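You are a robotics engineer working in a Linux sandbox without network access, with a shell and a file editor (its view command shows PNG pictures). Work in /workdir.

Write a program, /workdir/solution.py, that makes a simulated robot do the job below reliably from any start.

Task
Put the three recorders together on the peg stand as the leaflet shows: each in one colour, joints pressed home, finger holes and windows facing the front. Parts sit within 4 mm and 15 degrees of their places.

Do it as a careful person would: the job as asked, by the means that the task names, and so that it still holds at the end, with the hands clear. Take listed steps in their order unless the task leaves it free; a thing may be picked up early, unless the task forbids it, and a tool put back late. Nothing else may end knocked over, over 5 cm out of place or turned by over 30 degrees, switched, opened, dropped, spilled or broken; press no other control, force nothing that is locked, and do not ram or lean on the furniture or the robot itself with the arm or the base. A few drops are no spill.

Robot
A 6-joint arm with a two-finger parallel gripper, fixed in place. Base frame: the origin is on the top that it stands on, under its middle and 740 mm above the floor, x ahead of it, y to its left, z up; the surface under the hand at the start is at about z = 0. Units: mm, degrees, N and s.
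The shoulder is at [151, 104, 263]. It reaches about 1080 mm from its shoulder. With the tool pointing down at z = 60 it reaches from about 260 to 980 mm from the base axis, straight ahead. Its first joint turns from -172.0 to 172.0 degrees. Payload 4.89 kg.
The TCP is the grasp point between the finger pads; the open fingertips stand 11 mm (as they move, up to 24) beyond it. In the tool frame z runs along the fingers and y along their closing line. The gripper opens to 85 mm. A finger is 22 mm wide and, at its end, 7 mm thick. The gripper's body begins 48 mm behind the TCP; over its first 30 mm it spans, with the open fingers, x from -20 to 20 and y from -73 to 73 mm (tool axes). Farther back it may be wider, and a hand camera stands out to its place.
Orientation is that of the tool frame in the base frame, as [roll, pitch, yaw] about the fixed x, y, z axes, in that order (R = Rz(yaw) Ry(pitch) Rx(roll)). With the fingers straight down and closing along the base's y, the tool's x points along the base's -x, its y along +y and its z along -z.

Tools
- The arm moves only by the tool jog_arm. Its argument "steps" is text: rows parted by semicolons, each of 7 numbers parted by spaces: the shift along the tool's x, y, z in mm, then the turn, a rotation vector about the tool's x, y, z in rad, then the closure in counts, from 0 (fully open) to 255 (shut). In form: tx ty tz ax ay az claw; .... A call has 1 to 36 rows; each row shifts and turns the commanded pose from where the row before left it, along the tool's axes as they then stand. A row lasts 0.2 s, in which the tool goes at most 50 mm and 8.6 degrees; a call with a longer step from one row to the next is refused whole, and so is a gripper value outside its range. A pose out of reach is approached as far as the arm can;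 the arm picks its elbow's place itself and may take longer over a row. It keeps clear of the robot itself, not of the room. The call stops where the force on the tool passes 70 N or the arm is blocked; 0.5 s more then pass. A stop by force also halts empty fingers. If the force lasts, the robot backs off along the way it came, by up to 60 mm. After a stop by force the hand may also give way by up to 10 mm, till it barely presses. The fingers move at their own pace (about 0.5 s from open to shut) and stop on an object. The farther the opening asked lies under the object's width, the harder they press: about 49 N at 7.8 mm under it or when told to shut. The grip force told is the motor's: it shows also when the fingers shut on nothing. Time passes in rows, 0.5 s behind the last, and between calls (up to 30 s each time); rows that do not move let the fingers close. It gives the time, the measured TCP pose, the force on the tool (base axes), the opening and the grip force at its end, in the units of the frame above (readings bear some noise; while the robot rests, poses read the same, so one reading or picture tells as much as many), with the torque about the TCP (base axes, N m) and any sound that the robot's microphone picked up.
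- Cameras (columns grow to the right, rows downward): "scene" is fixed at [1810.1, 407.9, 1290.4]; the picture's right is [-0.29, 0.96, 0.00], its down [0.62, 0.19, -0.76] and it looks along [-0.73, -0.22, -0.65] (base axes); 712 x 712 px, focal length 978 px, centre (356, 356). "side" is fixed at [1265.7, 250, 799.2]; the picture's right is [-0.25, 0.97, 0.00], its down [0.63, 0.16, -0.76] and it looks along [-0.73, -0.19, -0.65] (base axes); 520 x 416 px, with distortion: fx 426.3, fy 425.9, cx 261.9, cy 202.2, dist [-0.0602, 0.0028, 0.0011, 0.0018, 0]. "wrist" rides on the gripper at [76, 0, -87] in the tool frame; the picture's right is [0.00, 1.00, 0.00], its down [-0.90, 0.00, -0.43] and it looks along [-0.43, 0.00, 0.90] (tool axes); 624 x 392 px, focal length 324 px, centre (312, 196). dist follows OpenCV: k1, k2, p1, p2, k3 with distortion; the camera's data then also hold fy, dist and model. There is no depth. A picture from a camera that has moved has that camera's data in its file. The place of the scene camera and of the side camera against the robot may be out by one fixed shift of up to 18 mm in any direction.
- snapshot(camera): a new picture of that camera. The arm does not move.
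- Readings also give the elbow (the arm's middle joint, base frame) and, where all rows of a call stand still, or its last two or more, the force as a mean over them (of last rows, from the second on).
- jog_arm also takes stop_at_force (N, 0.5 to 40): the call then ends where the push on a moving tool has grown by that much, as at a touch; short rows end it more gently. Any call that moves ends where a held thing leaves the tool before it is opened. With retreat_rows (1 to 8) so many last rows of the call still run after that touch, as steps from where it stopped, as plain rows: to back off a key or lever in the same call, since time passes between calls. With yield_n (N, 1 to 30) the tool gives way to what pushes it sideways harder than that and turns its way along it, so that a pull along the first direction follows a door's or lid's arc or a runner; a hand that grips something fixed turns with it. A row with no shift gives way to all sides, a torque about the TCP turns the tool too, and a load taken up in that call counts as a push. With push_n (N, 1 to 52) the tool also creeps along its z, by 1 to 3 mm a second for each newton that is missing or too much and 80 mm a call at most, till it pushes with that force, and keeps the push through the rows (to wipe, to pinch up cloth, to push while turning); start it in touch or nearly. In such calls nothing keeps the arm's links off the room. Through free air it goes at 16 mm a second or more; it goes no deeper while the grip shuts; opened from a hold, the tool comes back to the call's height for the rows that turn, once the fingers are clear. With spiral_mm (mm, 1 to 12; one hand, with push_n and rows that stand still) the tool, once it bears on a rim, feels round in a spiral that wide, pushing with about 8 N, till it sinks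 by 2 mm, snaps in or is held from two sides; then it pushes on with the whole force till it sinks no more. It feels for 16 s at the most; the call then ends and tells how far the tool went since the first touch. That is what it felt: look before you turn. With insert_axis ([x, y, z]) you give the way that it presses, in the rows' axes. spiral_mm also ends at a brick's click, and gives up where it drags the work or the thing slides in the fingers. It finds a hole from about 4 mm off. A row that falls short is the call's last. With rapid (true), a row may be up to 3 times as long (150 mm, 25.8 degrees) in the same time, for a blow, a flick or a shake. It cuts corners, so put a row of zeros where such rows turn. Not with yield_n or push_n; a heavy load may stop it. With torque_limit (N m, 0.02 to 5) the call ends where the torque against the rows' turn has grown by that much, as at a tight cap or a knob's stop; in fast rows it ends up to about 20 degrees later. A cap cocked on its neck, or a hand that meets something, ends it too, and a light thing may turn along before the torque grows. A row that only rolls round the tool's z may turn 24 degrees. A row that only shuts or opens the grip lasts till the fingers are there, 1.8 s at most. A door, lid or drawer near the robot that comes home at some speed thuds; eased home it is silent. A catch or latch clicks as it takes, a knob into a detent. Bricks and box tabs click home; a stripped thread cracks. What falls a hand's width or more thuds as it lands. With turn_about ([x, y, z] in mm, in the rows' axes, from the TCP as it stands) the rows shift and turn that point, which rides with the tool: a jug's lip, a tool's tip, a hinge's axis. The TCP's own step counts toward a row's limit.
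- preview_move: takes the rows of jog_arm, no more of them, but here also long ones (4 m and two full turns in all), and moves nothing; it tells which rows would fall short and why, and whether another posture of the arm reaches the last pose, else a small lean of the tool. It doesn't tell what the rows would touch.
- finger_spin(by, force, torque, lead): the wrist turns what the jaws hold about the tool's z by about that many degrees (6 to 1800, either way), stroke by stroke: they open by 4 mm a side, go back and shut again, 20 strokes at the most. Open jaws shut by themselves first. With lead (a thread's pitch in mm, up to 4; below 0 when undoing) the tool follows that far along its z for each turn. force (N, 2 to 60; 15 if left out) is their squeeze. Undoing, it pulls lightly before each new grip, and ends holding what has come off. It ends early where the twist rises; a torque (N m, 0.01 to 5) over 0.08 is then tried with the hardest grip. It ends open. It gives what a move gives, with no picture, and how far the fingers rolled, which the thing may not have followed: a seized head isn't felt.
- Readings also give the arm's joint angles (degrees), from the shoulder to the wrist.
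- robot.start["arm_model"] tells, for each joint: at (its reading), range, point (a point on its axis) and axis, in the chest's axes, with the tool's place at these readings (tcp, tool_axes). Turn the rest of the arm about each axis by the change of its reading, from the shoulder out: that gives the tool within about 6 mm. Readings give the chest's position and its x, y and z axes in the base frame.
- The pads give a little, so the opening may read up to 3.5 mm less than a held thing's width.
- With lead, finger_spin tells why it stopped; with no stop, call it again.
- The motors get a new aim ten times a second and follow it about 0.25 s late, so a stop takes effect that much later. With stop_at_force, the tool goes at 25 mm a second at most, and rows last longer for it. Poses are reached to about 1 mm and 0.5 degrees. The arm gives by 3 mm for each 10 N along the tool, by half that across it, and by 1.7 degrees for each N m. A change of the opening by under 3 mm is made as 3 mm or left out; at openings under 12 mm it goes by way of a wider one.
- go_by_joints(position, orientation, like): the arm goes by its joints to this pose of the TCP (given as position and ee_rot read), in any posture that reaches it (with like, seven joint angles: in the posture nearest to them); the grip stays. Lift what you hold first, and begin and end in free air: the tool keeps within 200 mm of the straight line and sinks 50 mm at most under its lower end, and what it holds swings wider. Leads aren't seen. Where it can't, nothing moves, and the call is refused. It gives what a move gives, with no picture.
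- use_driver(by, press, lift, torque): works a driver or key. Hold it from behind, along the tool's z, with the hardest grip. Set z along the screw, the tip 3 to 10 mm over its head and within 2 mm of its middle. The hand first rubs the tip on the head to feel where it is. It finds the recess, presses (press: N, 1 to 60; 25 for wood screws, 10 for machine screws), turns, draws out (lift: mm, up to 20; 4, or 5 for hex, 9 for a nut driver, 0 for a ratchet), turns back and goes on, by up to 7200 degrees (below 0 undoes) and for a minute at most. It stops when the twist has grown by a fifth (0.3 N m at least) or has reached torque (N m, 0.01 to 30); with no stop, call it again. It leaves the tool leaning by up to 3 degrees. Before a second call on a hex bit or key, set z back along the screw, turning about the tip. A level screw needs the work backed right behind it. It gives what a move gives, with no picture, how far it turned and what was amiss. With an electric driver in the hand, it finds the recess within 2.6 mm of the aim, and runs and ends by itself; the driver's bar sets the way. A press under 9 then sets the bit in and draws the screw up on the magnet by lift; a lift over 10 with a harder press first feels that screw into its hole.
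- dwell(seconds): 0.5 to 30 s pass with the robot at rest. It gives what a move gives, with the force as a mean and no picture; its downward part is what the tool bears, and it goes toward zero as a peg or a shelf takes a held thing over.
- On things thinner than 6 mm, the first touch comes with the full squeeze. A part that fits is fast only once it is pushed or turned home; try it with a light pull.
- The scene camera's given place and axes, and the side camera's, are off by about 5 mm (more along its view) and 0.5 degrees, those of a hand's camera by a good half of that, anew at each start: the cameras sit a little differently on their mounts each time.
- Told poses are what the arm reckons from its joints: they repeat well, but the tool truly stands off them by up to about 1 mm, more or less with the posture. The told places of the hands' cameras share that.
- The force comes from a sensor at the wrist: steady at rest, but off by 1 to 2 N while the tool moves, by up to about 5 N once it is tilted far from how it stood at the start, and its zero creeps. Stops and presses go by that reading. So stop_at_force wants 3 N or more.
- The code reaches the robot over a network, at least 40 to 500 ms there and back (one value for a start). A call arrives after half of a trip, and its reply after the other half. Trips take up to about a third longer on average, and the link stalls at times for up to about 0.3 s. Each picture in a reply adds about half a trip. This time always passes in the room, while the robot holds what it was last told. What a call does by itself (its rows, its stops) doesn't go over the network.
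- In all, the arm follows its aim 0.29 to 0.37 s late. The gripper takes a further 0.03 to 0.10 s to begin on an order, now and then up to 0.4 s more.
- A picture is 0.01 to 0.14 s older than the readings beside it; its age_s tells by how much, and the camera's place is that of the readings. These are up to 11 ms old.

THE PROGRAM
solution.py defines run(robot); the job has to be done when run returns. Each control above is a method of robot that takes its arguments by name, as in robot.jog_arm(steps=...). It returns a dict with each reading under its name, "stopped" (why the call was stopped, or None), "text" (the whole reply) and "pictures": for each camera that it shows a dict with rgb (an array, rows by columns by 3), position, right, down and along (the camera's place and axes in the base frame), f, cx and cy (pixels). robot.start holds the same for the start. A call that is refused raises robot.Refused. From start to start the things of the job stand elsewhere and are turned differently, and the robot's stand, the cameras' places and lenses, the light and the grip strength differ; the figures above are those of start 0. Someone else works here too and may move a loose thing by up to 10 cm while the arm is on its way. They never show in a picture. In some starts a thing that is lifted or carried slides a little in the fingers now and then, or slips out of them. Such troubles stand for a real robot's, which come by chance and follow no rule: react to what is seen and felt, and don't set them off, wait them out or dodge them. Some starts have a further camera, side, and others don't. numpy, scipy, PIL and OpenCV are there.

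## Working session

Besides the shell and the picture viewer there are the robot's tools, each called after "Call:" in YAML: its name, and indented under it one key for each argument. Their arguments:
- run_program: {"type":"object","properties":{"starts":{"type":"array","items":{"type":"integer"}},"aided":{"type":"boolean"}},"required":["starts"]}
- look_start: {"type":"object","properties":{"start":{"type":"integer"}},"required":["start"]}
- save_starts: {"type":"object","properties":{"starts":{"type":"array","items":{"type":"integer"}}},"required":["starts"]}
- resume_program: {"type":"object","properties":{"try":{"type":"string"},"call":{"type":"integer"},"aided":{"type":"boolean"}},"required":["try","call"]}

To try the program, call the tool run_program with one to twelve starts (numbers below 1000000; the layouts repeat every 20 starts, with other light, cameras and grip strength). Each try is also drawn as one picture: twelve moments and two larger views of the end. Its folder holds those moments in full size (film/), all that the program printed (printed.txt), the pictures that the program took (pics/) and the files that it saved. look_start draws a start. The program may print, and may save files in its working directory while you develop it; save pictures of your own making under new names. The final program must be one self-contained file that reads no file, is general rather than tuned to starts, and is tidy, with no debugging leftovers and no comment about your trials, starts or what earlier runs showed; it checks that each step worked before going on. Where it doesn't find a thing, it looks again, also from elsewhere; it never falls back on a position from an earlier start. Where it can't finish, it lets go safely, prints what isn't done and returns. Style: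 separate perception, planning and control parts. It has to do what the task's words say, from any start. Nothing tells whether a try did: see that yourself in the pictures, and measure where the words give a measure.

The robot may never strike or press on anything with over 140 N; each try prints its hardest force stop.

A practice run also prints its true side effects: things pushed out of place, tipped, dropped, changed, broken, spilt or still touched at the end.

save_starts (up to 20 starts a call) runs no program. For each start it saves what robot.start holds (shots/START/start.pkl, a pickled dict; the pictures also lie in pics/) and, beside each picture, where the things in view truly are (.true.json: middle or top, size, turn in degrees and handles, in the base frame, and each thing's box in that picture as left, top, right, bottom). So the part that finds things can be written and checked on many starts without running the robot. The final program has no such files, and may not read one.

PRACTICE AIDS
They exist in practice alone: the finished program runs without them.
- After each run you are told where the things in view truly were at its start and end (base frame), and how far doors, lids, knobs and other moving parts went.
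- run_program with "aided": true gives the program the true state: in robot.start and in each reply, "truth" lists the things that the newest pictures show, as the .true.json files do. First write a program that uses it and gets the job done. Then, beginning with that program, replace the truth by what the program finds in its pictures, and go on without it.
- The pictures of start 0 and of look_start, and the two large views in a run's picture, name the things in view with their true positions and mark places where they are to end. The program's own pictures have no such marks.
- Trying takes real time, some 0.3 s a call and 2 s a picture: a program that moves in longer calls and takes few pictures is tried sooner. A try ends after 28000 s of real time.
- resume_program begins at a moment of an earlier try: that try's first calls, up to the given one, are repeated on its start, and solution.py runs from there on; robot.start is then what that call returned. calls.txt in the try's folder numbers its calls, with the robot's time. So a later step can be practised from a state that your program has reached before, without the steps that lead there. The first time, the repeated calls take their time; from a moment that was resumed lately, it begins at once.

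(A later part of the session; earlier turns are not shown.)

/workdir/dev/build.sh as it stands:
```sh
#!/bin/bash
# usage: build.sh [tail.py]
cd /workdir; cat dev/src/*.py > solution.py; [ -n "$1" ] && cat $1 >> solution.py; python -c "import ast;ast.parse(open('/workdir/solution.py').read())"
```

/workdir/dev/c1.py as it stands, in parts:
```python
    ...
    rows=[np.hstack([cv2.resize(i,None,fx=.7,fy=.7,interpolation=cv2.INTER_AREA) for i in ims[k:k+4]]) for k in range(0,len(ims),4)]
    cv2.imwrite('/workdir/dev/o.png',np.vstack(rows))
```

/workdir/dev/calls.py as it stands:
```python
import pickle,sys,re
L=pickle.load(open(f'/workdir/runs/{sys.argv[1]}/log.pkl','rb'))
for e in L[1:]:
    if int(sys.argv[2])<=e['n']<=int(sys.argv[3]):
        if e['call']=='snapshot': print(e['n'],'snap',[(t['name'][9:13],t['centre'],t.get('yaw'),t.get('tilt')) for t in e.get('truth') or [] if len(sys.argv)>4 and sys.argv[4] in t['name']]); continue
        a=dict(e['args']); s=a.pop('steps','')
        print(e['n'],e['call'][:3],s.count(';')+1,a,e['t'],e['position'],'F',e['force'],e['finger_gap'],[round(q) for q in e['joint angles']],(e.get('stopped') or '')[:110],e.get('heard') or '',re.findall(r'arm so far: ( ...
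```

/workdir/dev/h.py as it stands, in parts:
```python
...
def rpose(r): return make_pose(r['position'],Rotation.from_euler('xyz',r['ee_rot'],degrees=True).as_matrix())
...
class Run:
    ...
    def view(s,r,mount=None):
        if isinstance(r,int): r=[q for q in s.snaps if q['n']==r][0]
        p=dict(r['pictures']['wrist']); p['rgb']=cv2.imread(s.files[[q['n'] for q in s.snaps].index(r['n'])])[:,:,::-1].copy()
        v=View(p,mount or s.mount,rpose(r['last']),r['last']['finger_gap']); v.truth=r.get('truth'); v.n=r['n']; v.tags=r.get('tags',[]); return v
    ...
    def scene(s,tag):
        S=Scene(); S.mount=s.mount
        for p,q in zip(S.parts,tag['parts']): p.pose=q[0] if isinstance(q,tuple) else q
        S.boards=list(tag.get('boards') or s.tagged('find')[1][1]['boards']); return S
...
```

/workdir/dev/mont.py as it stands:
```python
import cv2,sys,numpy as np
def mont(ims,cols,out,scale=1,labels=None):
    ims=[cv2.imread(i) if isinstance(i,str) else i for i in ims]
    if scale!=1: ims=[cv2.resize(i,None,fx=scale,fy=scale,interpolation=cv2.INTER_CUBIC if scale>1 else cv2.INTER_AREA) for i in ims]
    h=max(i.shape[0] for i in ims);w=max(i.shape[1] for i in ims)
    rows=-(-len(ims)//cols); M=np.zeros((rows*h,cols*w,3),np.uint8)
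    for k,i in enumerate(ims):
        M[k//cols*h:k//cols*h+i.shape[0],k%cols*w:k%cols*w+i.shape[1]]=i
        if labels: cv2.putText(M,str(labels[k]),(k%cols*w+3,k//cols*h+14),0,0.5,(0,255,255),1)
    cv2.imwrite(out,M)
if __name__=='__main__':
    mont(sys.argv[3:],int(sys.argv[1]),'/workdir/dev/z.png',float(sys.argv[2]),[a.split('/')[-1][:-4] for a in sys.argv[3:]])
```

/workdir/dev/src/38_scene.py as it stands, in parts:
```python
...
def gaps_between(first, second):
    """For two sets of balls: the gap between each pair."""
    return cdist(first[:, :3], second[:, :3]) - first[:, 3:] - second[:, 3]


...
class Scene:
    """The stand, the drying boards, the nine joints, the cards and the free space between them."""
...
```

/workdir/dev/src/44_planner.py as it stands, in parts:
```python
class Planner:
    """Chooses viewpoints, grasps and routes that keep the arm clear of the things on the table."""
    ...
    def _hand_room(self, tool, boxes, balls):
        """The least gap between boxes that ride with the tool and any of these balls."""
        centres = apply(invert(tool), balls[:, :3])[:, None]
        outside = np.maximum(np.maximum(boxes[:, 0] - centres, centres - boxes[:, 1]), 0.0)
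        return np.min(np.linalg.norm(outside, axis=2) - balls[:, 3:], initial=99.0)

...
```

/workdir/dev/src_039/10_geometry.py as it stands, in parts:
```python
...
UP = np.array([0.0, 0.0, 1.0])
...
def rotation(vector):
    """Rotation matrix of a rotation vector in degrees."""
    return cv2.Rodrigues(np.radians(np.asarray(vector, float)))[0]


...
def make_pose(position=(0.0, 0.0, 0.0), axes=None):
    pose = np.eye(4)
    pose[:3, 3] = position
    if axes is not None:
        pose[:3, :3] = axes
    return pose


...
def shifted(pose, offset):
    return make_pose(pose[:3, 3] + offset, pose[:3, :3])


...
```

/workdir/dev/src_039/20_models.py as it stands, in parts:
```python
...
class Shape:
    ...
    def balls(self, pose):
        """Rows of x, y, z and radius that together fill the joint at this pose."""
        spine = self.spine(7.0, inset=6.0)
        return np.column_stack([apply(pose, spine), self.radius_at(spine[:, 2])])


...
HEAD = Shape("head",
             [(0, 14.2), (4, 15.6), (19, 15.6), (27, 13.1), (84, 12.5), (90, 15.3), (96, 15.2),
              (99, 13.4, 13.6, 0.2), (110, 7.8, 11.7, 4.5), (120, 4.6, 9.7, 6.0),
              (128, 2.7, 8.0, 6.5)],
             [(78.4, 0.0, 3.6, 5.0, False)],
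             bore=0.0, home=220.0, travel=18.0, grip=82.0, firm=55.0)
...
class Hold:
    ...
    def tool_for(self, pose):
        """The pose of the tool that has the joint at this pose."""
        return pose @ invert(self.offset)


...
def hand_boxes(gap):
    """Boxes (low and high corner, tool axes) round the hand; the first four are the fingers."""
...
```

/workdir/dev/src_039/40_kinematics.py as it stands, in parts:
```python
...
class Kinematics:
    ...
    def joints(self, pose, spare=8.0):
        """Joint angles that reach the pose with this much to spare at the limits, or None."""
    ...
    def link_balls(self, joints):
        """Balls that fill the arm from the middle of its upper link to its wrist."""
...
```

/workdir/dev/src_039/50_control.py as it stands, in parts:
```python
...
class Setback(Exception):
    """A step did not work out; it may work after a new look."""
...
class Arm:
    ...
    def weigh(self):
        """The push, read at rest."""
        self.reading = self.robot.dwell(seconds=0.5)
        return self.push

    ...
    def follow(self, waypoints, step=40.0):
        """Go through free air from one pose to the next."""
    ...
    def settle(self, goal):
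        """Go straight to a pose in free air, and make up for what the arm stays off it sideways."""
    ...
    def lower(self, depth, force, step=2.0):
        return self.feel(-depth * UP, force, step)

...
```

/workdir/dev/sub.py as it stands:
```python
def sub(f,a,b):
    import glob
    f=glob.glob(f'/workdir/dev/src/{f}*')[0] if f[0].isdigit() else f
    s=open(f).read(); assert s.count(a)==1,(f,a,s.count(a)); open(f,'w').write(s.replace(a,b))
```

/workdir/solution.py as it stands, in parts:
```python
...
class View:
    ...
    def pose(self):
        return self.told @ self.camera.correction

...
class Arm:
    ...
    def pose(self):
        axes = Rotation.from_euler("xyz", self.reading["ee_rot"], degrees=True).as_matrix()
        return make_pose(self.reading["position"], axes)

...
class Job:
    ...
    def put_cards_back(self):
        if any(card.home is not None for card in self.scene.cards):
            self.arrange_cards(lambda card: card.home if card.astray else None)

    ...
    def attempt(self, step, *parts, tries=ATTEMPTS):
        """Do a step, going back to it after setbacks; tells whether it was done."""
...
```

View /workdir/dev/z.png

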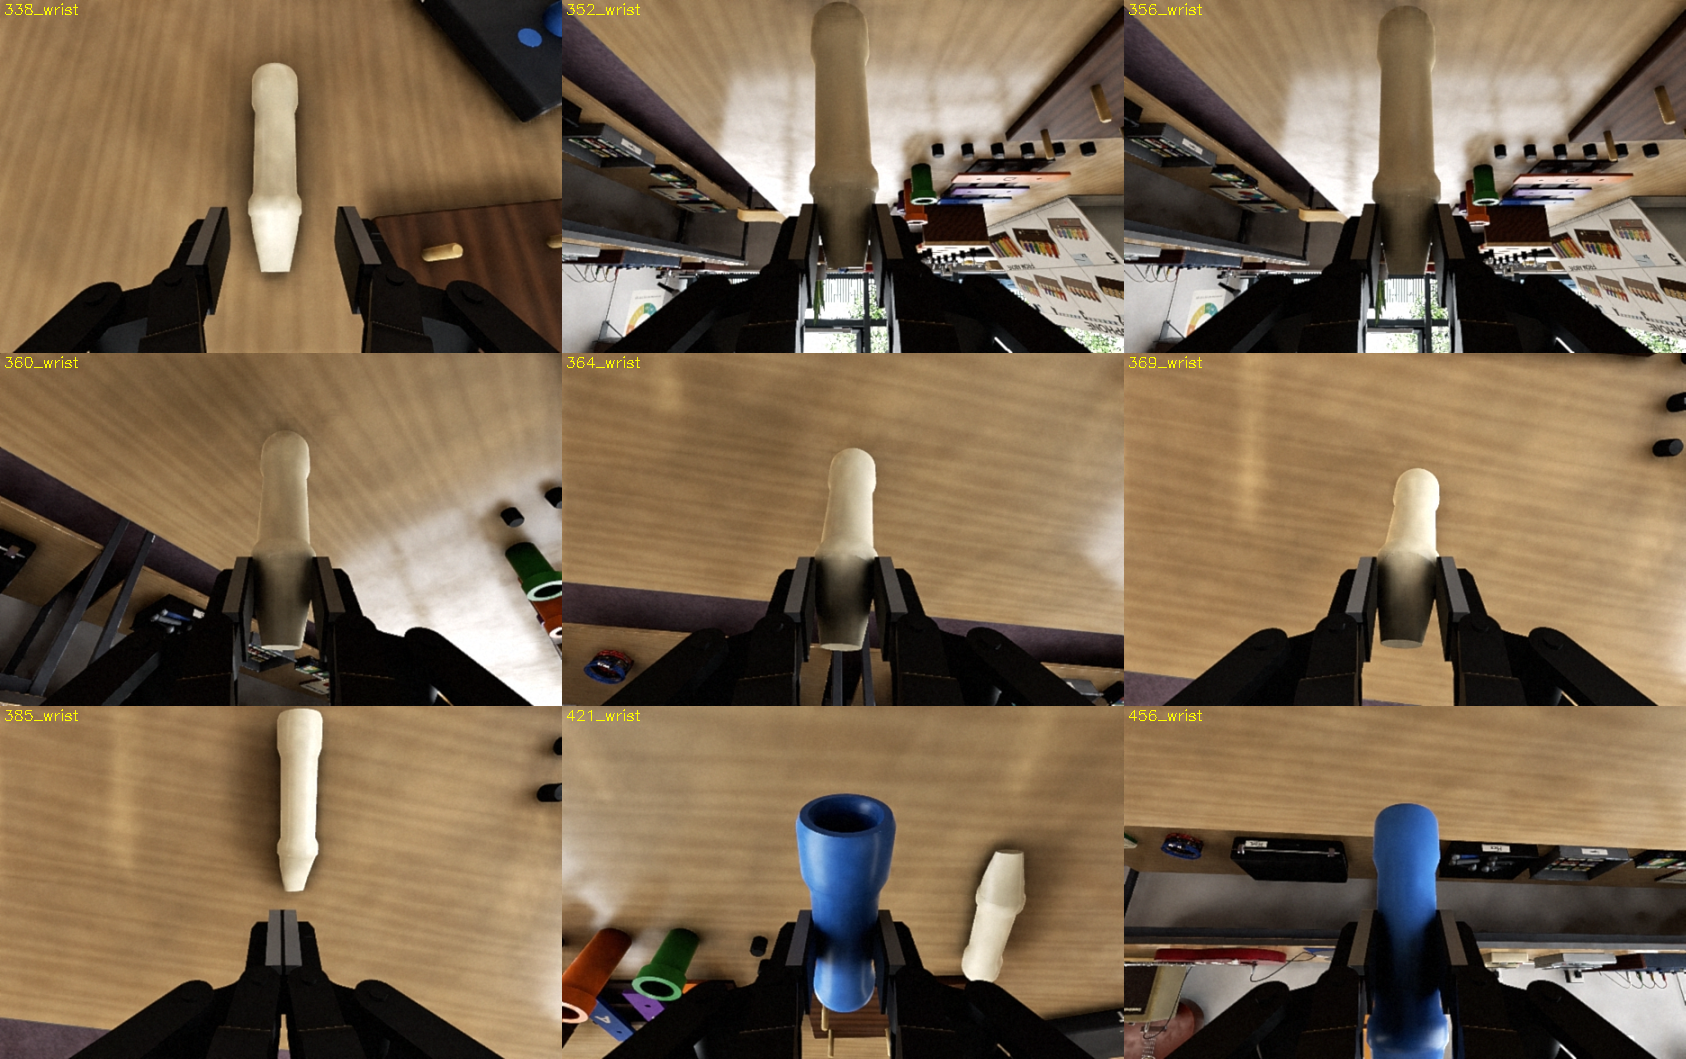

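```bash
cd /workdir/dev && cat > e.py <<'E'
from sub import sub
sub('60','''        arm.settle(shifted(hold.tool_for(pose), 25.0 * UP))
        unloaded = arm.push
        if not arm.lower(40.0, 3.5, step=1.5) or not arm.holding:
            raise Setback("it did not meet the table")
''','''        tool = hold.tool_for(pose)
        arm.settle(shifted(tool, 65.0 * UP))
        if arm.lower(45.0, 6.0, step=4.0):  # it hangs lower than it seemed to
            arm.follow([shifted(arm.aim, 6.0 * UP)])
        unloaded = arm.weigh()
        if not arm.lower((arm.aim - tool)[2, 3] + 15.0, 3.5, step=1.5) or not arm.holding:
            raise Setback("it did not meet the table")
''')
E
python e.py; sed -n '/^class Hold/,$p' src/20*; grep -n "follow(\|settle(" src/60*; cat x_fault.py | head -40
```

```text
class Hold:
    """A joint between the fingers, with its pose in the tool's frame."""

    part: Part
    offset: np.ndarray
    origin: np.ndarray = None  # the joint's pose when it was taken
    fits_seat: bool = False    # the hold was chosen for taking the joint to the stand
    misses: int = 0            # how many setbacks there have been with this hold

    @property
    def rise(self):
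        """How far the tool has to go up for the fingers to be clear of the joint."""
        if not self.part.upright:
            return 45.0
        return self.part.shape.length - invert(self.offset)[2, 3] + 35.0

    def tool_for(self, pose):
        """The pose of the tool that has the joint at this pose."""
        return pose @ invert(self.offset)


def centred(offset):
    """A joint's pose in the tool's frame once the pads have drawn it into their middle."""
    flat = np.array([1.0, 0.0, 1.0])
    return make_pose(flat * offset[:3, 3], axes_from(flat * offset[:3, 2], offset[:3, 0]))


def slab(size):
    """The lower and the upper rim of a flat box that lies on the table."""
    rim = np.array([(1, 1), (1, -1), (-1, -1), (-1, 1)]) * size[:2] / 2
    return np.array([[(x, y, z) for x, y in rim] for z in (0.0, size[2])])


def card_points(rows, columns, width=CARD_WIDTH):
    """A grid of points on a card, from its lower edge to its upper one."""
    across = np.linspace(-0.5, 0.5, columns)[:, None] * [0.0, width, 0.0]
    return np.linspace(0.0, 1.0, rows)[:, None, None] * CARD_RISE + across


def card_rim(pose):
    """Small balls along the sides and the upper edge of a card."""
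    points = card_points(31, 29)
    rim = apply(pose, np.vstack([points[:, 0], points[-1], points[:, -1]]))
    return np.pad(rim, ((0, 0), (0, 1)), constant_values=1.5)


def finger_tip(gap):
    """How far the fingertips stand beyond the TCP at this opening."""
    return math.sqrt(57.15 ** 2 - (gap / 2 - 5.4) ** 2) - 32.7


@functools.lru_cache(maxsize=32)
def hand_boxes(gap):
    """Boxes (low and high corner, tool axes) round the hand; the first four are the fingers."""
    g, tip = gap / 2, finger_tip(gap)
    paired = [(11.0, g, g + 7.5, tip - 6, tip),
              (12.5, g, g + 12.5, tip - 42, tip - 6),
              (15.0, g - 2, g + 24, tip - 50, tip - 37),
              (15.0, g - 2, min(g + 37, 74), tip - 62, tip - 42),
              (20.0, 0.0, min(g + 48, 74), -66.0, -PALM),
              (20.0, 0.0, 72.0, -108.0, -62.0)]
    boxes = []
    for half, inner, outer, back, front in paired:
        boxes.append([(-half, inner, back), (half, outer, front)])
        boxes.append([(-half, -outer, back), (half, -inner, front)])
    boxes += [[(-38, -16, -215), (38, 16, -95)], [(-16, -38, -215), (16, 38, -95)],
              [(-29, -29, -215), (29, 29, -95)], [(-50, -19, -124), (-25, 19, -82)],
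              [(30, -12, -132), (75, 12, -102)], [(66, -22, -118), (99, 22, -85)]]
    return np.array(boxes, float)


@functools.lru_cache(maxsize=32)
def hand_corners(gap):
    return np.vstack([box_corners(low, high) for low, high in hand_boxes(gap)])


27:        self.arm.follow(route)
56:            arm.follow([shifted(arm.aim, max(CEILING + 30.0 - arm.aim[2, 3], 0.0) * UP)])
59:        arm.follow(kinematics.sweep(arm.joints, joints))
160:        arm.follow([shifted(tool, back)], step=20.0)
172:            arm.follow([shifted(arm.aim, back)], step=15.0)
209:            self.arm.follow([shifted(hold.tool_for(part.pose), hold.rise * UP)], step=25.0)
213:        self.arm.settle(shifted(tool, last * UP))
237:        arm.follow([shifted(arm.aim, 8.0 * UP)], step=4.0)
239:            arm.follow([shifted(arm.aim, -8.0 * UP)], step=4.0)
242:        arm.follow([shifted(arm.aim, 37.0 * UP)], step=12.0)
260:        arm.follow([shifted(arm.aim, hold.rise * UP)], step=15.0)
272:        arm.settle(shifted(tool, 65.0 * UP))
274:            arm.follow([shifted(arm.aim, 6.0 * UP)])
295:        arm.follow([back, self.planner.above(back, WIDE)], step=15.0)
372:            arm.settle(shifted(hold.tool_for(seat), search.best() + height * UP))
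388:            arm.follow([shifted(arm.pose, (height - rims[-1]) * UP)], step=15.0)
442:            self.arm.follow([self.hold.tool_for(spun(shifted(seat, shift * UP), twist))])
467:            arm.follow([self.planner.above(arm.aim, arm.gap, self.hold)], step=15.0)


# ---- dev faults ----
import os, re
_n = int(re.findall(r'start(\d+)', os.getcwd())[-1])
_kind = {2: 'offset', 3: 'yaw', 4: 'drop', 5: 'drop', 6: 'drop', 7: 'lean'}.get(_n // 100)
_rng = np.random.default_rng(_n)
_done = set()
_line_up, _hover = Job.line_up, Job.hover
def line_up(self):
    h = self.hold; p = h.part
    if _kind == 'drop' and p.shape not in _done and _rng.random() < 0.6:
        _done.add(p.shape)
        route = self.planner.route(self.arm.aim, self.planner.above(h.tool_for(self.scene.seat(p)), self.arm.gap, h), self.arm.gap, h)
        self.arm.follow(route[:max(1, int(len(route) * _rng.uniform(0.1, 0.9)))])
        self.arm.open(50); self.arm.shut()
        raise Setback("INJECTED drop")
    _line_up(self)
    if p in _done: return
    _done.add(p)
    if _kind == 'offset':
        d = np.array([_rng.choice([-1, 1]) * _rng.uniform(2, 5), _rng.uniform(-1.5, 1.5), 0])
        h.offset = shifted(h.offset, d); open('inj.txt', 'a').write(f'{p} {d} {self.arm.pose[:3,:3] @ d}\n')
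    if _kind == 'yaw':
        d = _rng.choice([-1, 1]) * {FOOT: 25, MIDDLE: 14 * (p.colour == 'red'), HEAD: 18 * (p.colour != 'red')}[p.shape]
        h.offset = spun(h.offset, d); open('inj.txt', 'a').write(f'{p} {d}\n')
        self.go(self.planner.above(h.tool_for(self.scene.seat(p)), self.arm.gap, h))
Job.line_up = line_up
_release = Job.release
def release(self, unloaded):
    p = self.hold.part
    if _kind == 'lean' and p.mounted and p.shape is (MIDDLE if p.colour == 'blue' else HEAD) and (p, 0) not in _done:
        _done.add((p, 0)); self.arm.ease_off(unloaded)
        self.arm.follow([shifted(self.arm.aim, 5 * level(_rng.uniform(0, 360)))], step=2)
    _release(self, unloaded)
Job.release = release
_survey = Job.survey
def survey(self):
    _survey(self)
    if _n // 100 != 8 or 'w' in _done: return
```

```bash
cd /workdir && cat > dev/x_slid.py <<'E'


# ---- dev fault: the held joint hangs lower than believed ----
import os, re
_n = int(re.findall(r'start(\d+)', os.getcwd())[-1]); _rng = np.random.default_rng(_n)
_hover = Job.hover
def hover(self, pose):
    v = _hover(self, pose)
    if pose[2, 3] < 20 and not self.hold.misses:
        self.hold.offset = shifted(self.hold.offset, _rng.uniform(35, 50) * self.arm.pose[2, :3])
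    return v
Job.hover = hover
def mount_all(self, shape):
    for part in self.scene.parts:
        if part.pose is not None and not part.upright:
            self.attempt(self.stand_up, part); self.attempt(self.find_front, part)
Job.mount_all = mount_all
Job.finish = lambda self: self.put_cards_back()
E
cat dev/x_slid.py dev/x_log.py > dev/x_tmp.py && dev/build.sh dev/x_tmp.py
```

```text
(no output)
```

Call:
run_program:
  starts: [2010,2009,2002]
  aided: true

```text
start 2010: the program ran to its end; ended at 379 s after 176 calls; force stops 0; side effects: none; picture: runs/041_start2010/film.png
truly, at the start (base frame, mm): recorder peg stand middle [423.0, -397.0, 49.0], turned 113.0 degrees; recorder foot joint middle [431.0, -161.0, 43.0], turned 28.0 degrees; recorder foot joint middle [431.0, -742.0, 43.0], turned 151.0 degrees; recorder foot joint middle [431.0, -672.0, 43.0], turned 56.0 degrees; recorder middle joint middle [506.0, -811.0, 96.0], turned 121.0 degrees; recorder head joint middle [505.0, -671.0, 76.0], turned 141.0 degrees; recorder middle joint middle [497.0, -17.0, 96.0], turned 138.0 degrees; recorder head joint middle [589.0, -156.0, 16.0], turned 178.0 degrees; recorder middle joint middle [505.0, -741.0, 96.0], turned 36.0 degrees; recorder head joint middle [296.0, -118.0, 16.0], turned -168.0 degrees; leaflet middle [185.0, -392.0, 133.0], turned 93.0 degrees; drying board middle [464.0, -89.0, 21.0], turned 93.0 degrees; pin cap middle [410.0, 40.0, 7.0], turned 90.0 degrees; pin cap middle [445.0, 40.0, 7.0], turned 90.0 degrees; pin cap middle [480.0, 40.0, 7.0], turned 90.0 degrees; pin cap middle [515.0, 40.0, 7.0], turned 90.0 degrees
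truly, at the end (base frame, mm): recorder peg stand middle [423.0, -397.0, 49.0], turned 113.0 degrees; recorder foot joint middle [431.0, -161.0, 43.0], turned 28.0 degrees; recorder foot joint middle [431.0, -742.0, 43.0], turned 151.0 degrees; recorder foot joint middle [431.0, -672.0, 43.0], turned 56.0 degrees; recorder middle joint middle [506.0, -811.0, 96.0], turned 121.0 degrees; recorder head joint middle [505.0, -671.0, 76.0], turned 141.0 degrees; recorder middle joint middle [497.0, -17.0, 96.0], turned 138.0 degrees; recorder head joint middle [693.0, -156.0, 64.0], turned 167.0 degrees; recorder middle joint middle [505.0, -741.0, 96.0], turned 36.0 degrees; recorder head joint middle [663.0, -276.0, 64.0], turned 127.0 degrees; drying board middle [464.0, -89.0, 21.0], turned 93.0 degrees; pin cap middle [585.0, 40.0, 7.0], turned 90.0 degrees; pin cap middle [550.0, 40.0, 7.0], turned 90.0 degrees; pin cap middle [515.0, 40.0, 7.0], turned 90.0 degrees; pin cap middle [480.0, 40.0, 7.0], turned 90.0 degrees; resonator tube middle [590.0, 108.0, 26.0], turned 90.0 degrees

start 2009: the program ran to its end; ended at 474 s after 214 calls; force stops 0; side effects: none; picture: runs/041_start2009/film.png
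truly, at the start (base frame, mm): recorder peg stand middle [435.0, 115.0, 49.0], turned 50.0 degrees; recorder foot joint middle [682.0, 199.0, 43.0], turned 4.0 degrees; recorder foot joint middle [455.0, -118.0, 43.0], turned 77.0 degrees; recorder foot joint middle [522.0, -98.0, 43.0], turned -18.0 degrees; recorder middle joint middle [409.0, -209.0, 96.0], turned 47.0 degrees; recorder head joint middle [564.0, -169.0, 25.0], turned 161.0 degrees; recorder middle joint middle [802.0, 304.0, 96.0], turned 114.0 degrees; recorder head joint middle [838.0, 115.0, 16.0], turned 145.0 degrees; recorder middle joint middle [476.0, -189.0, 96.0], turned -38.0 degrees; recorder head joint middle [708.0, 265.0, 76.0], turned 29.0 degrees; leaflet middle [300.0, 291.0, 133.0], turned 36.0 degrees; pin cap middle [742.0, 445.0, 7.0], turned 45.0 degrees; pin cap middle [767.0, 421.0, 7.0], turned 45.0 degrees; pin cap middle [792.0, 396.0, 7.0], turned 45.0 degrees; drying board middle [742.0, 252.0, 21.0], turned 69.0 degrees; pin cap middle [817.0, 371.0, 7.0], turned 45.0 degrees
truly, at the end (base frame, mm): recorder peg stand middle [435.0, 115.0, 49.0], turned 50.0 degrees; recorder foot joint middle [682.0, 199.0, 43.0], turned 4.0 degrees; recorder foot joint middle [455.0, -118.0, 43.0], turned 77.0 degrees; recorder foot joint middle [521.0, -98.0, 43.0], turned -18.0 degrees; recorder middle joint middle [409.0, -209.0, 96.0], turned 47.0 degrees; recorder head joint middle [672.0, -122.0, 64.0], turned -166.0 degrees; recorder middle joint middle [802.0, 304.0, 96.0], turned 114.0 degrees; recorder head joint middle [205.0, -308.0, 16.0], turned -8.0 degrees; recorder middle joint middle [476.0, -189.0, 96.0], turned -38.0 degrees; recorder head joint middle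 [708.0, 265.0, 76.0], turned 29.0 degrees
red head joint: it is no longer where it was
red head joint: 'NoneType' object is not subscriptable
red head joint: 'NoneType' object is not subscriptable
red head joint: 'NoneType' object is not subscriptable
red head joint: 'NoneType' object is not subscriptable
red head joint: 'NoneType' object is not subscriptable
red head joint: 'NoneType' object is not subscriptable
ivory head joint: it is no longer where it was
ivory head joint: 'NoneType' object is not subscriptable
ivory head joint: 'NoneType' object is not subscriptable
ivory head joint: 'NoneType' object is not subscriptable
ivory head joint: 'NoneType' object is not subscriptable
ivory head joint: 'NoneType' object is not subscriptable
ivory head joint: 'NoneType' object is not subscriptable

start 2002: the program ran to its end; ended at 350 s after 131 calls; force stops 0; side effects: none; picture: runs/041_start2002/film.png
truly, at the start (base frame, mm): recorder peg stand middle [353.0, -353.0, 49.0], turned -85.0 degrees; recorder foot joint middle [521.0, -153.0, 43.0], turned -7.0 degrees; recorder foot joint middle [337.0, -710.0, 43.0], turned 150.0 degrees; recorder foot joint middle [337.0, -640.0, 43.0], turned 55.0 degrees; recorder middle joint middle [410.0, -780.0, 96.0], turned 120.0 degrees; recorder head joint middle [411.0, -640.0, 76.0], turned 140.0 degrees; recorder middle joint middle [658.0, -73.0, 96.0], turned 103.0 degrees; recorder head joint middle [552.0, -168.0, 26.0], turned 167.0 degrees; recorder middle joint middle [411.0, -710.0, 96.0], turned 35.0 degrees; recorder head joint middle [456.0, 9.0, 16.0], turned 128.0 degrees; leaflet middle [136.0, -365.0, 133.0], turned 89.0 degrees
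truly, at the end (base frame, mm): recorder peg stand middle [353.0, -353.0, 49.0], turned -85.0 degrees; recorder foot joint middle [521.0, -153.0, 43.0], turned -7.0 degrees; recorder foot joint middle [337.0, -710.0, 43.0], turned 150.0 degrees; recorder foot joint middle [337.0, -640.0, 43.0], turned 55.0 degrees; recorder middle joint middle [410.0, -780.0, 96.0], turned 120.0 degrees; recorder head joint middle [411.0, -640.0, 76.0], turned 140.0 degrees; recorder middle joint middle [658.0, -73.0, 96.0], turned 103.0 degrees; recorder head joint middle [683.0, -233.0, 64.0], turned 150.0 degrees; recorder middle joint middle [411.0, -710.0, 96.0], turned 35.0 degrees; recorder head joint middle [683.0, 37.0, 64.0], turned 110.0 degrees; resonator tube middle [540.0, 158.0, 26.0], turned 90.0 degrees; pin cap middle [535.0, 90.0, 7.0], turned 90.0 degrees; resonator tube middle [540.0, 220.0, 35.0], turned 90.0 degrees; pin cap middle [500.0, 90.0, 7.0], turned 90.0 degrees; drying board middle [590.0, -113.0, 21.0], turned 58.0 degrees; pin cap middle [465.0, 90.0, 7.0], turned 90.0 degrees
```

```bash
cd /workdir && for s in 2009 2010 2002; do echo == $s; grep "righting\|parking\|held\|feel\|sight\|EVENT" runs/041_start$s/log.txt | cut -c1-230 | sed 's/ head joint//'; done | head -70
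```

```text
== 2009
[21 t50]    feel [ 12.3 -16.7 -36.5] 5.0 False F [-1.2 -0.7 -0.3] gap46.0 [-0.1 -0.7 -0.8]  
[23 t54]    feel [33.8 24.9  0. ] 15.0 False F [-2.  -1.3 -0.7] gap3.3 [-0.7 -0.2 -0.6]  
[84 t207] parking [ 675.7 -124.4    0. ] yaw100 tilt0.0 0.1s
[84 t207] righting red tcp[ -9.2  12.5 119.5] az126 lean45 5.1s
[97 t235]    feel [ -0.  -0. -45.] 6.0 5.0 False F [-0.8 -1.6  1. ] gap46.0 [-0.2 -0.4  0.2]  
[101 t240] parking [ 675.7 -124.4    0. ] yaw100 tilt0.0 0.1s
[103 t248] held red None s[3.2 5.6 5.6] dots1 [ 0.   0.6 -0. ] [-0.  0. -0.] ERR[ 0.4 -0.9  0.7] y-4 T2 -> ERR[-0.1 -0.6  0.7] y-4 T2
[108 t256]    feel [ -0.  -0. -45.] 6.0 4.0 True F [-0.5  0.6  0.4] gap26.8 short-179.5  
[111 t260]    feel [ -0.   -0.  -61.5] 3.5 1.5 True F [-0.7  0.9  0.5] gap26.4 short-179.6  
[116 t274] sight red None s0.95 False 
[134 t306] parking None 0.0s
[134 t306] parking None 0.0s
[134 t306] parking [ 285.7 -364.4    0. ] yaw180 tilt0.0 1.4s
[134 t306] righting ivory tcp[-11.7  -2.8  56. ] az13 lean-90 2.9s
[147 t334]    feel [ -0.  -0. -45.] 6.0 5.0 False F [-0.2 -0.2  0.1] gap46.0 [ 0.7 -0.2  0.3]  
[151 t340] parking [ 285.7 -364.4    0. ] yaw180 tilt0.0 1.4s
[154 t352] held ivory None s[3.5 3.8 6.8] dots0 [-0. -0.  0.] [ 0. -0. -0.] ERR[ 0.2  0.1 18.5] y3 T0 -> ERR[ 0.2  0.1 18.4] y3 T0
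[159 t359]    feel [ -0.  -0. -45.] 6.0 4.0 True F [-0.1 -1.   2. ] gap24.9 short-157.6  
[162 t363]    feel [ -0.   -0.  -83.4] 3.5 1.5 True F [ 0.  -1.1  2. ] gap24.9 short-157.4  
[165 t375] EVENT None thud [305.8, -336.1, 242.5] 45.5
[167 t379] sight ivory None s0.18 False 
[195 t440]    feel [ 12.1 -16.9 -36.5] 5.0 False F [-1.4 -0.7 -0.3] gap46.4 [-0.1  0.1  0.5]  
[197 t445]    feel [-31.9 -25.4   0. ] 15.0 False F [-1.3  0.4 -0.6] gap2.9 [-0.   0.2  0.3]  
== 2010
[60 t143] parking None 0.0s
[60 t143] parking [ 692.2 -156.3    0. ] yaw80 tilt0.0 0.0s
[60 t143] righting ivory tcp[-11.8  -1.9  56. ] az9 lean-90 2.6s
[72 t163]    feel [ -0.  -0. -45.] 6.0 5.0 False F [ 0.  -0.2  0.6] gap45.9 [-0.5 -0.   0.3]  
[76 t168] parking [ 692.2 -156.3    0. ] yaw80 tilt0.0 0.0s
[79 t179] held ivory None s[8.6 8.9 8.9] dots0 [-0.  0. -0.] [-0. -0.  0.] ERR[ 0.  -0.5  0.2] y3 T0 -> ERR[ 0.1 -0.5  0.2] y3 T0
[84 t186]    feel [ -0.  -0. -45.] 6.0 4.0 True F [0.  2.5 1.2] gap25.1 short-181.0  
[87 t190]    feel [ -0.   -0.  -60.2] 3.5 1.5 True F [0.1 3.  1.2] gap25.1 short-181.0  
[91 t202] sight ivory [ 691.9 -156.1    0.1] yaw72 tilt0.1 s0.97 False ERR[-1.1 -0.   0.1] y-5 T0
[93 t208] sight ivory [ 691.6 -156.1    0.1] yaw77 tilt0.1 s0.94 False ERR[-1.4  0.1  0.1] y0 T0
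[95 t214] sight ivory [ 691.7 -156.1    0. ] yaw72 tilt0.2 s0.92 False ERR[-1.  -0.2  0. ] y-5 T0
[98 t223] sight ivory [ 692.1 -155.8   -0. ] yaw76 tilt0.0 s1.00 True ERR[-0.9  0.2 -0. ] y-1 T0
[109 t253] parking None 0.0s
[109 t253] parking None 0.0s
[109 t253] parking None 0.0s
[109 t253] parking None 0.0s
[109 t253] righting blue tcp[-18.9  -1.6  50.9] az185 lean75 1.8s
[121 t272]    feel [ -0.  -0. -45.] 6.0 5.0 False F [-0.4  0.4  0.6] gap46.5 [ 0.2 -0.  -0.2]  
[125 t277] parking None 0.0s
[125 t277] parking [ 542.  -358.2   17.6] yaw-70 tilt90.0 0.0s
[127 t284] held blue None s[5.9 8.  9.8] dots0 [ 0.2 -0.1  0.7] [ 0. -0. -0.] ERR[1.1 0.6 0.4] y-88 T89 -> ERR[ 1.1  0.5 -0.4] y-88 T89
[132 t291]    feel [ -0.  -0. -45.] 6.0 4.0 True F [ 0.6 -0.6  0.4] gap25.7 short-160.3  
[135 t295]    feel [ -0.   -0.  -63.1] 3.5 1.5 True F [ 0.3 -0.5  1.1] gap25.7 short-160.5  
[148 t319] parking [ 662.2 -276.3    0. ] yaw40 tilt0.0 1.5s
[148 t319] righting blue tcp[-11.5  -3.3  68. ] az196 lean45 2.3s
[157 t339]    feel [ -0.  -0. -45.] 6.0 5.0 False F [-2.  -0.9 -0.6] gap45.9 [-0.2 -0.3 -0.1]  
[161 t345] parking [ 662.2 -276.3    0. ] yaw40 tilt0.0 1.6s
[163 t352] held blue None s[9.8 9.9 9.9] dots0 [-0.   0.1 -0. ] [-0. -0. -0.] ERR[ 0.1  0.5 -0.6] y2 T0 -> ERR[-0.   0.5 -0.6] y2 T0
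[168 t360]    feel [ -0.  -0. -45.] 6.0 4.0 True F [1.2 0.4 1.8] gap25.1 short-180.2  
[171 t364]    feel [ -0.   -0.  -60.8] 3.5 1.5 True F [1.1 1.  1.8] gap25.1 short-180.0  
[176 t379] sight blue [ 662.6 -275.2   -0. ] yaw37 tilt0.0 s0.91 True ERR[-0.4  0.8 -0. ] y0 T0
== 2002
[62 t175] parking None 0.0s
[62 t175] parking None 0.0s
[62 t175] parking None 0.0s
[62 t175] parking None 0.0s
[62 t175] parking None 0.0s
[62 t175] parking None 0.0s
[62 t175] parking None 0.0s
[62 t175] parking None 0.0s
[62 t175] parking [ 684.6 -232.4    0. ] yaw60 tilt0.0 0.0s
[62 t175] righting ivory tcp[-14.3   5.9 114.9] az158 lean55 2.7s
[73 t205]    feel [ -0.  -0. -45.] 6.0 5.0 False F [-1.2  0.9  0.6] gap46.0 [-0.  -0.   0.5]  
[77 t211] parking [ 684.6 -232.4    0. ] yaw60 tilt0.0 0.0s
[79 t219] held ivory None s[3.4 7.5 7.5] dots0 [ 0.1  0.9 -0.2] [-0.  0. -0.] ERR[ 0.7  0.2 -0.4] y-1 T1 -> ERR[ 0.   0.7 -0.4] y-1 T1
```

```bash
cd /workdir && python dev/calls.py 041_start2009 152 168 head | cut -c1-260; echo; python dev/calls.py 041_start2010 79 91 head | cut -c1-260
```

```text
152 jog 36 {} 349.1 [356.1, -335.9, 342.1] F [0.6, -0.8, 0.3] 25.3 [-42, 30, 0, 84, 35, 142, 15]   []
153 jog 9 {} 351.6 [299.3, -362.3, 227.0] F [0.0, -1.1, 0.8] 24.9 [-47, 38, 0, 94, 44, 149, 0]   []
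154 snap [('head', [672.0, -122.0, 64.0], -166.0, 0), ('head', [287.0, -365.0, 216.0], -93.0, 0), ('head', [708.0, 265.0, 76.0], 29.0, 0)]
155 jog 7 {} 354.4 [299.7, -362.2, 77.8] F [0.0, -0.8, 0.2] 24.9 [-47, 54, 0, 94, 59, 149, 0]   []
156 jog 2 {} 355.4 [297.7, -362.0, 77.4] F [0.3, -0.5, 0.4] 24.9 [-47, 54, 0, 94, 58, 149, -1]   []
157 jog 2 {} 356.5 [297.7, -362.0, 77.3] F [0.5, -0.7, 0.4] 24.9 [-47, 54, 0, 94, 59, 149, 0]   []
158 jog 2 {} 357.5 [297.6, -361.7, 78.2] F [0.0, -0.5, 0.4] 24.9 [-47, 54, 0, 94, 58, 149, 0]   []
159 jog 12 {'stop_at_force': 6.0} 358.7 [297.8, -361.8, 74.9] F [-0.1, -1.0, 2.0] 24.9 [-47, 55, 0, 94, 58, 149, 0] stopped in row 3: the force on the tool changed by as much as was asked; the commanded pose now lies on the ro  []
160 jog 2 {} 359.8 [297.7, -361.9, 81.0] F [-0.2, -0.8, -0.3] 24.9 [-47, 54, 0, 94, 58, 149, 0]   []
161 dwe 1 {'seconds': 0.5} 360.8 [297.7, -361.9, 80.9] F [0.0, -0.7, -0.7] 24.9 [-47, 54, 0, 94, 58, 149, 0]   []
162 jog 36 {'stop_at_force': 3.5} 362.6 [297.9, -362.0, 75.1] F [0.0, -1.1, 2.0] 24.9 [-47, 55, 0, 94, 58, 149, 0] stopped in row 6: the force on the tool changed by as much as was asked; the commanded pose now lies on the ro  []
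163 jog 2 {} 363.9 [297.9, -362.0, 75.0] F [-0.1, -1.1, 1.1] 45.5 [-47, 55, 0, 94, 58, 149, 0]   []
164 jog 12 {} 367.0 [297.0, -361.5, 225.7] F [-0.3, -0.7, 0.0] 45.5 [-47, 39, 0, 95, 43, 149, 0]   []
165 jog 36 {} 374.9 [305.8, -336.1, 242.5] F [0.3, 0.4, 0.2] 45.5 [-60, 11, 0, 108, 94, 112, 89]  thud []
166 jog 15 {} 378.6 [340.4, -363.5, 185.8] F [-0.1, 0.0, 0.3] 45.5 [-64, 10, 0, 120, 124, 101, 117]   []
167 snap [('head', [672.0, -122.0, 64.0], -166.0, 0), ('head', [205.0, -308.0, 16.0], -8.0, 90), ('head', [708.0, 265.0, 76.0], 29.0, 0)]
168 jog 2 {} 379.8 [340.4, -363.6, 185.9] F [0.3, 0.1, 0.3] 45.5 [-64, 10, 0, 120, 124, 101, 117]   []

79 snap [('head', [505.0, -671.0, 76.0], 141.0, 0), ('head', [691.0, -155.0, 144.0], 167.0, 0), ('head', [296.0, -118.0, 16.0], -168.0, 90)]
80 jog 4 {} 180.7 [690.7, -168.1, 82.6] F [0.0, 2.4, 0.4] 25.1 [-44, 73, 0, 50, 32, 42, 0]   []
81 jog 2 {} 181.8 [692.0, -168.1, 82.4] F [-0.4, 2.5, 0.0] 25.1 [-44, 73, 0, 49, 32, 42, 0]   []
82 jog 2 {} 182.9 [692.2, -169.7, 82.3] F [0.0, 2.4, 0.4] 25.1 [-44, 73, 0, 49, 32, 42, 0]   []
83 jog 2 {} 184.0 [691.8, -168.2, 82.4] F [-0.1, 2.6, 0.2] 25.1 [-44, 72, 0, 50, 33, 42, 0]   []
84 jog 12 {'stop_at_force': 6.0} 186.4 [692.4, -168.4, 56.5] F [0.0, 2.5, 1.2] 25.1 [-44, 75, 0, 49, 34, 42, 0] stopped in row 9: the force on the tool changed by as much as was asked; the commanded pose now lies on the ro  []
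85 jog 2 {} 187.5 [692.1, -168.4, 62.9] F [0.1, 2.9, 0.1] 25.1 [-44, 74, 0, 49, 34, 42, 0]   []
86 dwe 1 {'seconds': 0.5} 188.5 [692.1, -168.4, 62.9] F [0.1, 2.9, 0.0] 25.1 [-44, 74, 0, 49, 34, 42, 0]   []
87 jog 36 {'stop_at_force': 3.5} 190.4 [692.2, -168.4, 56.5] F [0.1, 3.0, 1.2] 25.1 [-44, 75, 0, 49, 34, 42, 0] stopped in row 7: the force on the tool changed by as much as was asked; the commanded pose now lies on the ro  []
88 jog 2 {} 191.7 [692.2, -168.4, 56.5] F [-0.1, 2.8, 0.9] 45.5 [-44, 75, 0, 49, 34, 42, 0]   []
89 jog 11 {} 194.5 [691.7, -168.9, 202.4] F [-0.1, 2.4, 0.2] 45.5 [-44, 62, 0, 51, 24, 42, 0]   []
90 jog 32 {} 201.7 [727.6, -157.3, 193.1] F [-0.1, -0.3, 0.2] 45.5 [-24, 33, 0, 84, 115, 91, 156]   []
91 snap [('head', [505.0, -671.0, 76.0], 141.0, 0), ('head', [693.0, -156.0, 64.0], 167.0, 0), ('head', [296.0, -118.0, 16.0], -168.0, 90)]
```

```bash
cd /workdir/dev && export OMP_NUM_THREADS=1 OPENBLAS_NUM_THREADS=1 && cat > a.py <<'E'
from h import *
R=Run('041_start2009'); L={e['n']:e for e in R.L[1:]}
P=Planner(R.K,Scene()); own=HEAD.balls(make_pose([286.,-364.5,0]))
for n in (163,164,165):
    p=rpose(L[n-1]); o=[]
    for row in L[n]['args']['steps'].split(';'):
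        v=np.array(row.split(),float); p=p@make_pose(v[:3],rotation(np.degrees(v[3:6])))
        q=R.K.joints(p,-8)
        o.append(f"{P._hand_room(p,hand_boxes(46.),own):.0f}/{gaps_between(R.K.link_balls(q),own).min():.0f}" if q is not None else '?')
    print(n,' '.join(o))
for n in (163,164,165,166): print(n,L[n]['text'][:420].replace('\n',' | '))
mont([R.view(n).rgb[...,::-1] for n in (154,167)],2,'/workdir/dev/o.png',1.3)
E
python a.py
```

```text
163 8/90 8/90
164 8/95 8/101 9/108 12/116 15/124 23/133 34/143 46/153 58/159 71/164 85/170 85/170
165 99/190 99/190 99/190 99/190 99/190 99/191 99/191 99/192 99/193 99/193 99/194 99/195 99/196 99/198 96/199 94/200 92/202 90/203 88/205 87/207 85/208 83/210 82/212 80/214 79/217 79/219 78/221 78/224 78/226 78/229 78/231 78/234 79/237 80/240 81/243 82/246
163 t: 363.9 | position: [297.9, -362.0, 75.0] | ee_rot: [124.5, -90.0, -112.5] | force: [-0.1, -1.1, 1.1] | mean force: [0.17, -1.06, 1.37] | ft_torque: [0.04, -0.27, -0.1] | finger_gap: 45.5 | gripper_force: 0.1 | joint angles: [-47.0, 54.7, 0.0, 93.8, 58.3, 148.9, 0.2] | elbow: [302.0, -249.0, 509.0] | joints allow a turn about the tool's z of: [170.0, -170.0] | chest position: [0.0, 0.0, 263.2] | chest axes: [[1.0, 0.0, 0.0], [0.0, 1.0, 0.0
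164 t: 367.0 | position: [297.0, -361.5, 225.7] | ee_rot: [111.4, -90.0, -99.4] | force: [-0.3, -0.7, 0.0] | ft_torque: [0.02, -0.18, -0.09] | finger_gap: 45.5 | gripper_force: 0.0 | joint angles: [-47.0, 38.7, 0.0, 94.6, 43.3, 149.0, 0.1] | elbow: [247.2, -189.9, 594.9] | joints allow a turn about the tool's z of: [170.0, -170.0] | chest position: [0.0, 0.0, 263.2] | chest axes: [[1.0, 0.0, 0.0], [0.0, 1.0, 0.0], [0.0, 0.0, 1.0]]
165 t: 374.9 | position: [305.8, -336.1, 242.5] | ee_rot: [-152.1, 19.4, 41.5] | force: [0.3, 0.4, 0.2] | ft_torque: [-0.07, -0.01, 0.03] | finger_gap: 45.5 | gripper_force: 0.0 | joint angles: [-59.6, 10.9, 0.0, 108.5, 93.7, 112.2, 88.9] | elbow: [107.0, -65.9, 680.1] | joints allow a turn about the tool's z of: [80.0, -260.0] | chest position: [0.0, 0.0, 263.2] | chest axes: [[1.0, 0.0, 0.0], [0.0, 1.0, 0.0], [0.0, 0.0, 1.0]] | heard: thud
166 t: 378.6 | position: [340.4, -363.5, 185.8] | ee_rot: [180.0, 12.1, 0.0] | force: [-0.1, 0.0, 0.3] | ft_torque: [0.0, -0.04, 0.0] | finger_gap: 45.5 | gripper_force: 0.1 | joint angles: [-63.5, 9.7, 0.0, 119.9, 124.2, 100.8, 117.0] | elbow: [98.1, -61.0, 682.1] | joints allow a turn about the tool's z of: [50.0, -290.0] | chest position: [0.0, 0.0, 263.2] | chest axes: [[1.0, 0.0, 0.0], [0.0, 1.0, 0.0], [0.0, 0.0, 1.0]]
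```

View /workdir/dev/o.png

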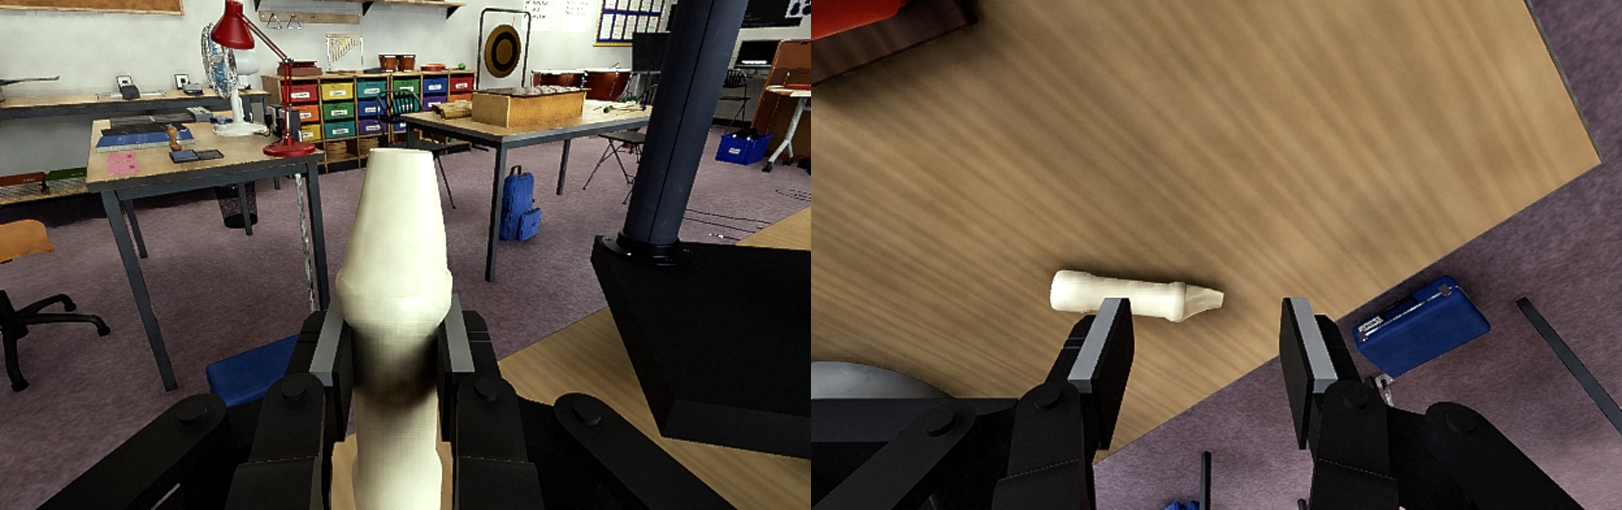

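```bash
cd /workdir && dev/build.sh && cp solution.py dev/final_042.py && rm -rf dev/src_042 && cp -r dev/src dev/src_042 && md5sum solution.py && tail -4 solution.py; diff dev/final_039.py solution.py
```

```text
b8608012d2fdeea99c684acc68271aac  solution.py
def run(robot):
    job = Job(robot)
    job.attempt(job.assemble, tries=1)
    job.finish()
2127,2129c2127,2132
<         arm.settle(shifted(hold.tool_for(pose), 25.0 * UP))
<         unloaded = arm.push
<         if not arm.lower(40.0, 3.5, step=1.5) or not arm.holding:
---
>         tool = hold.tool_for(pose)
>         arm.settle(shifted(tool, 65.0 * UP))
>         if arm.lower(45.0, 6.0, step=4.0):  # it hangs lower than it seemed to
>             arm.follow([shifted(arm.aim, 6.0 * UP)])
>         unloaded = arm.weigh()
>         if not arm.lower((arm.aim - tool)[2, 3] + 15.0, 3.5, step=1.5) or not arm.holding:
```

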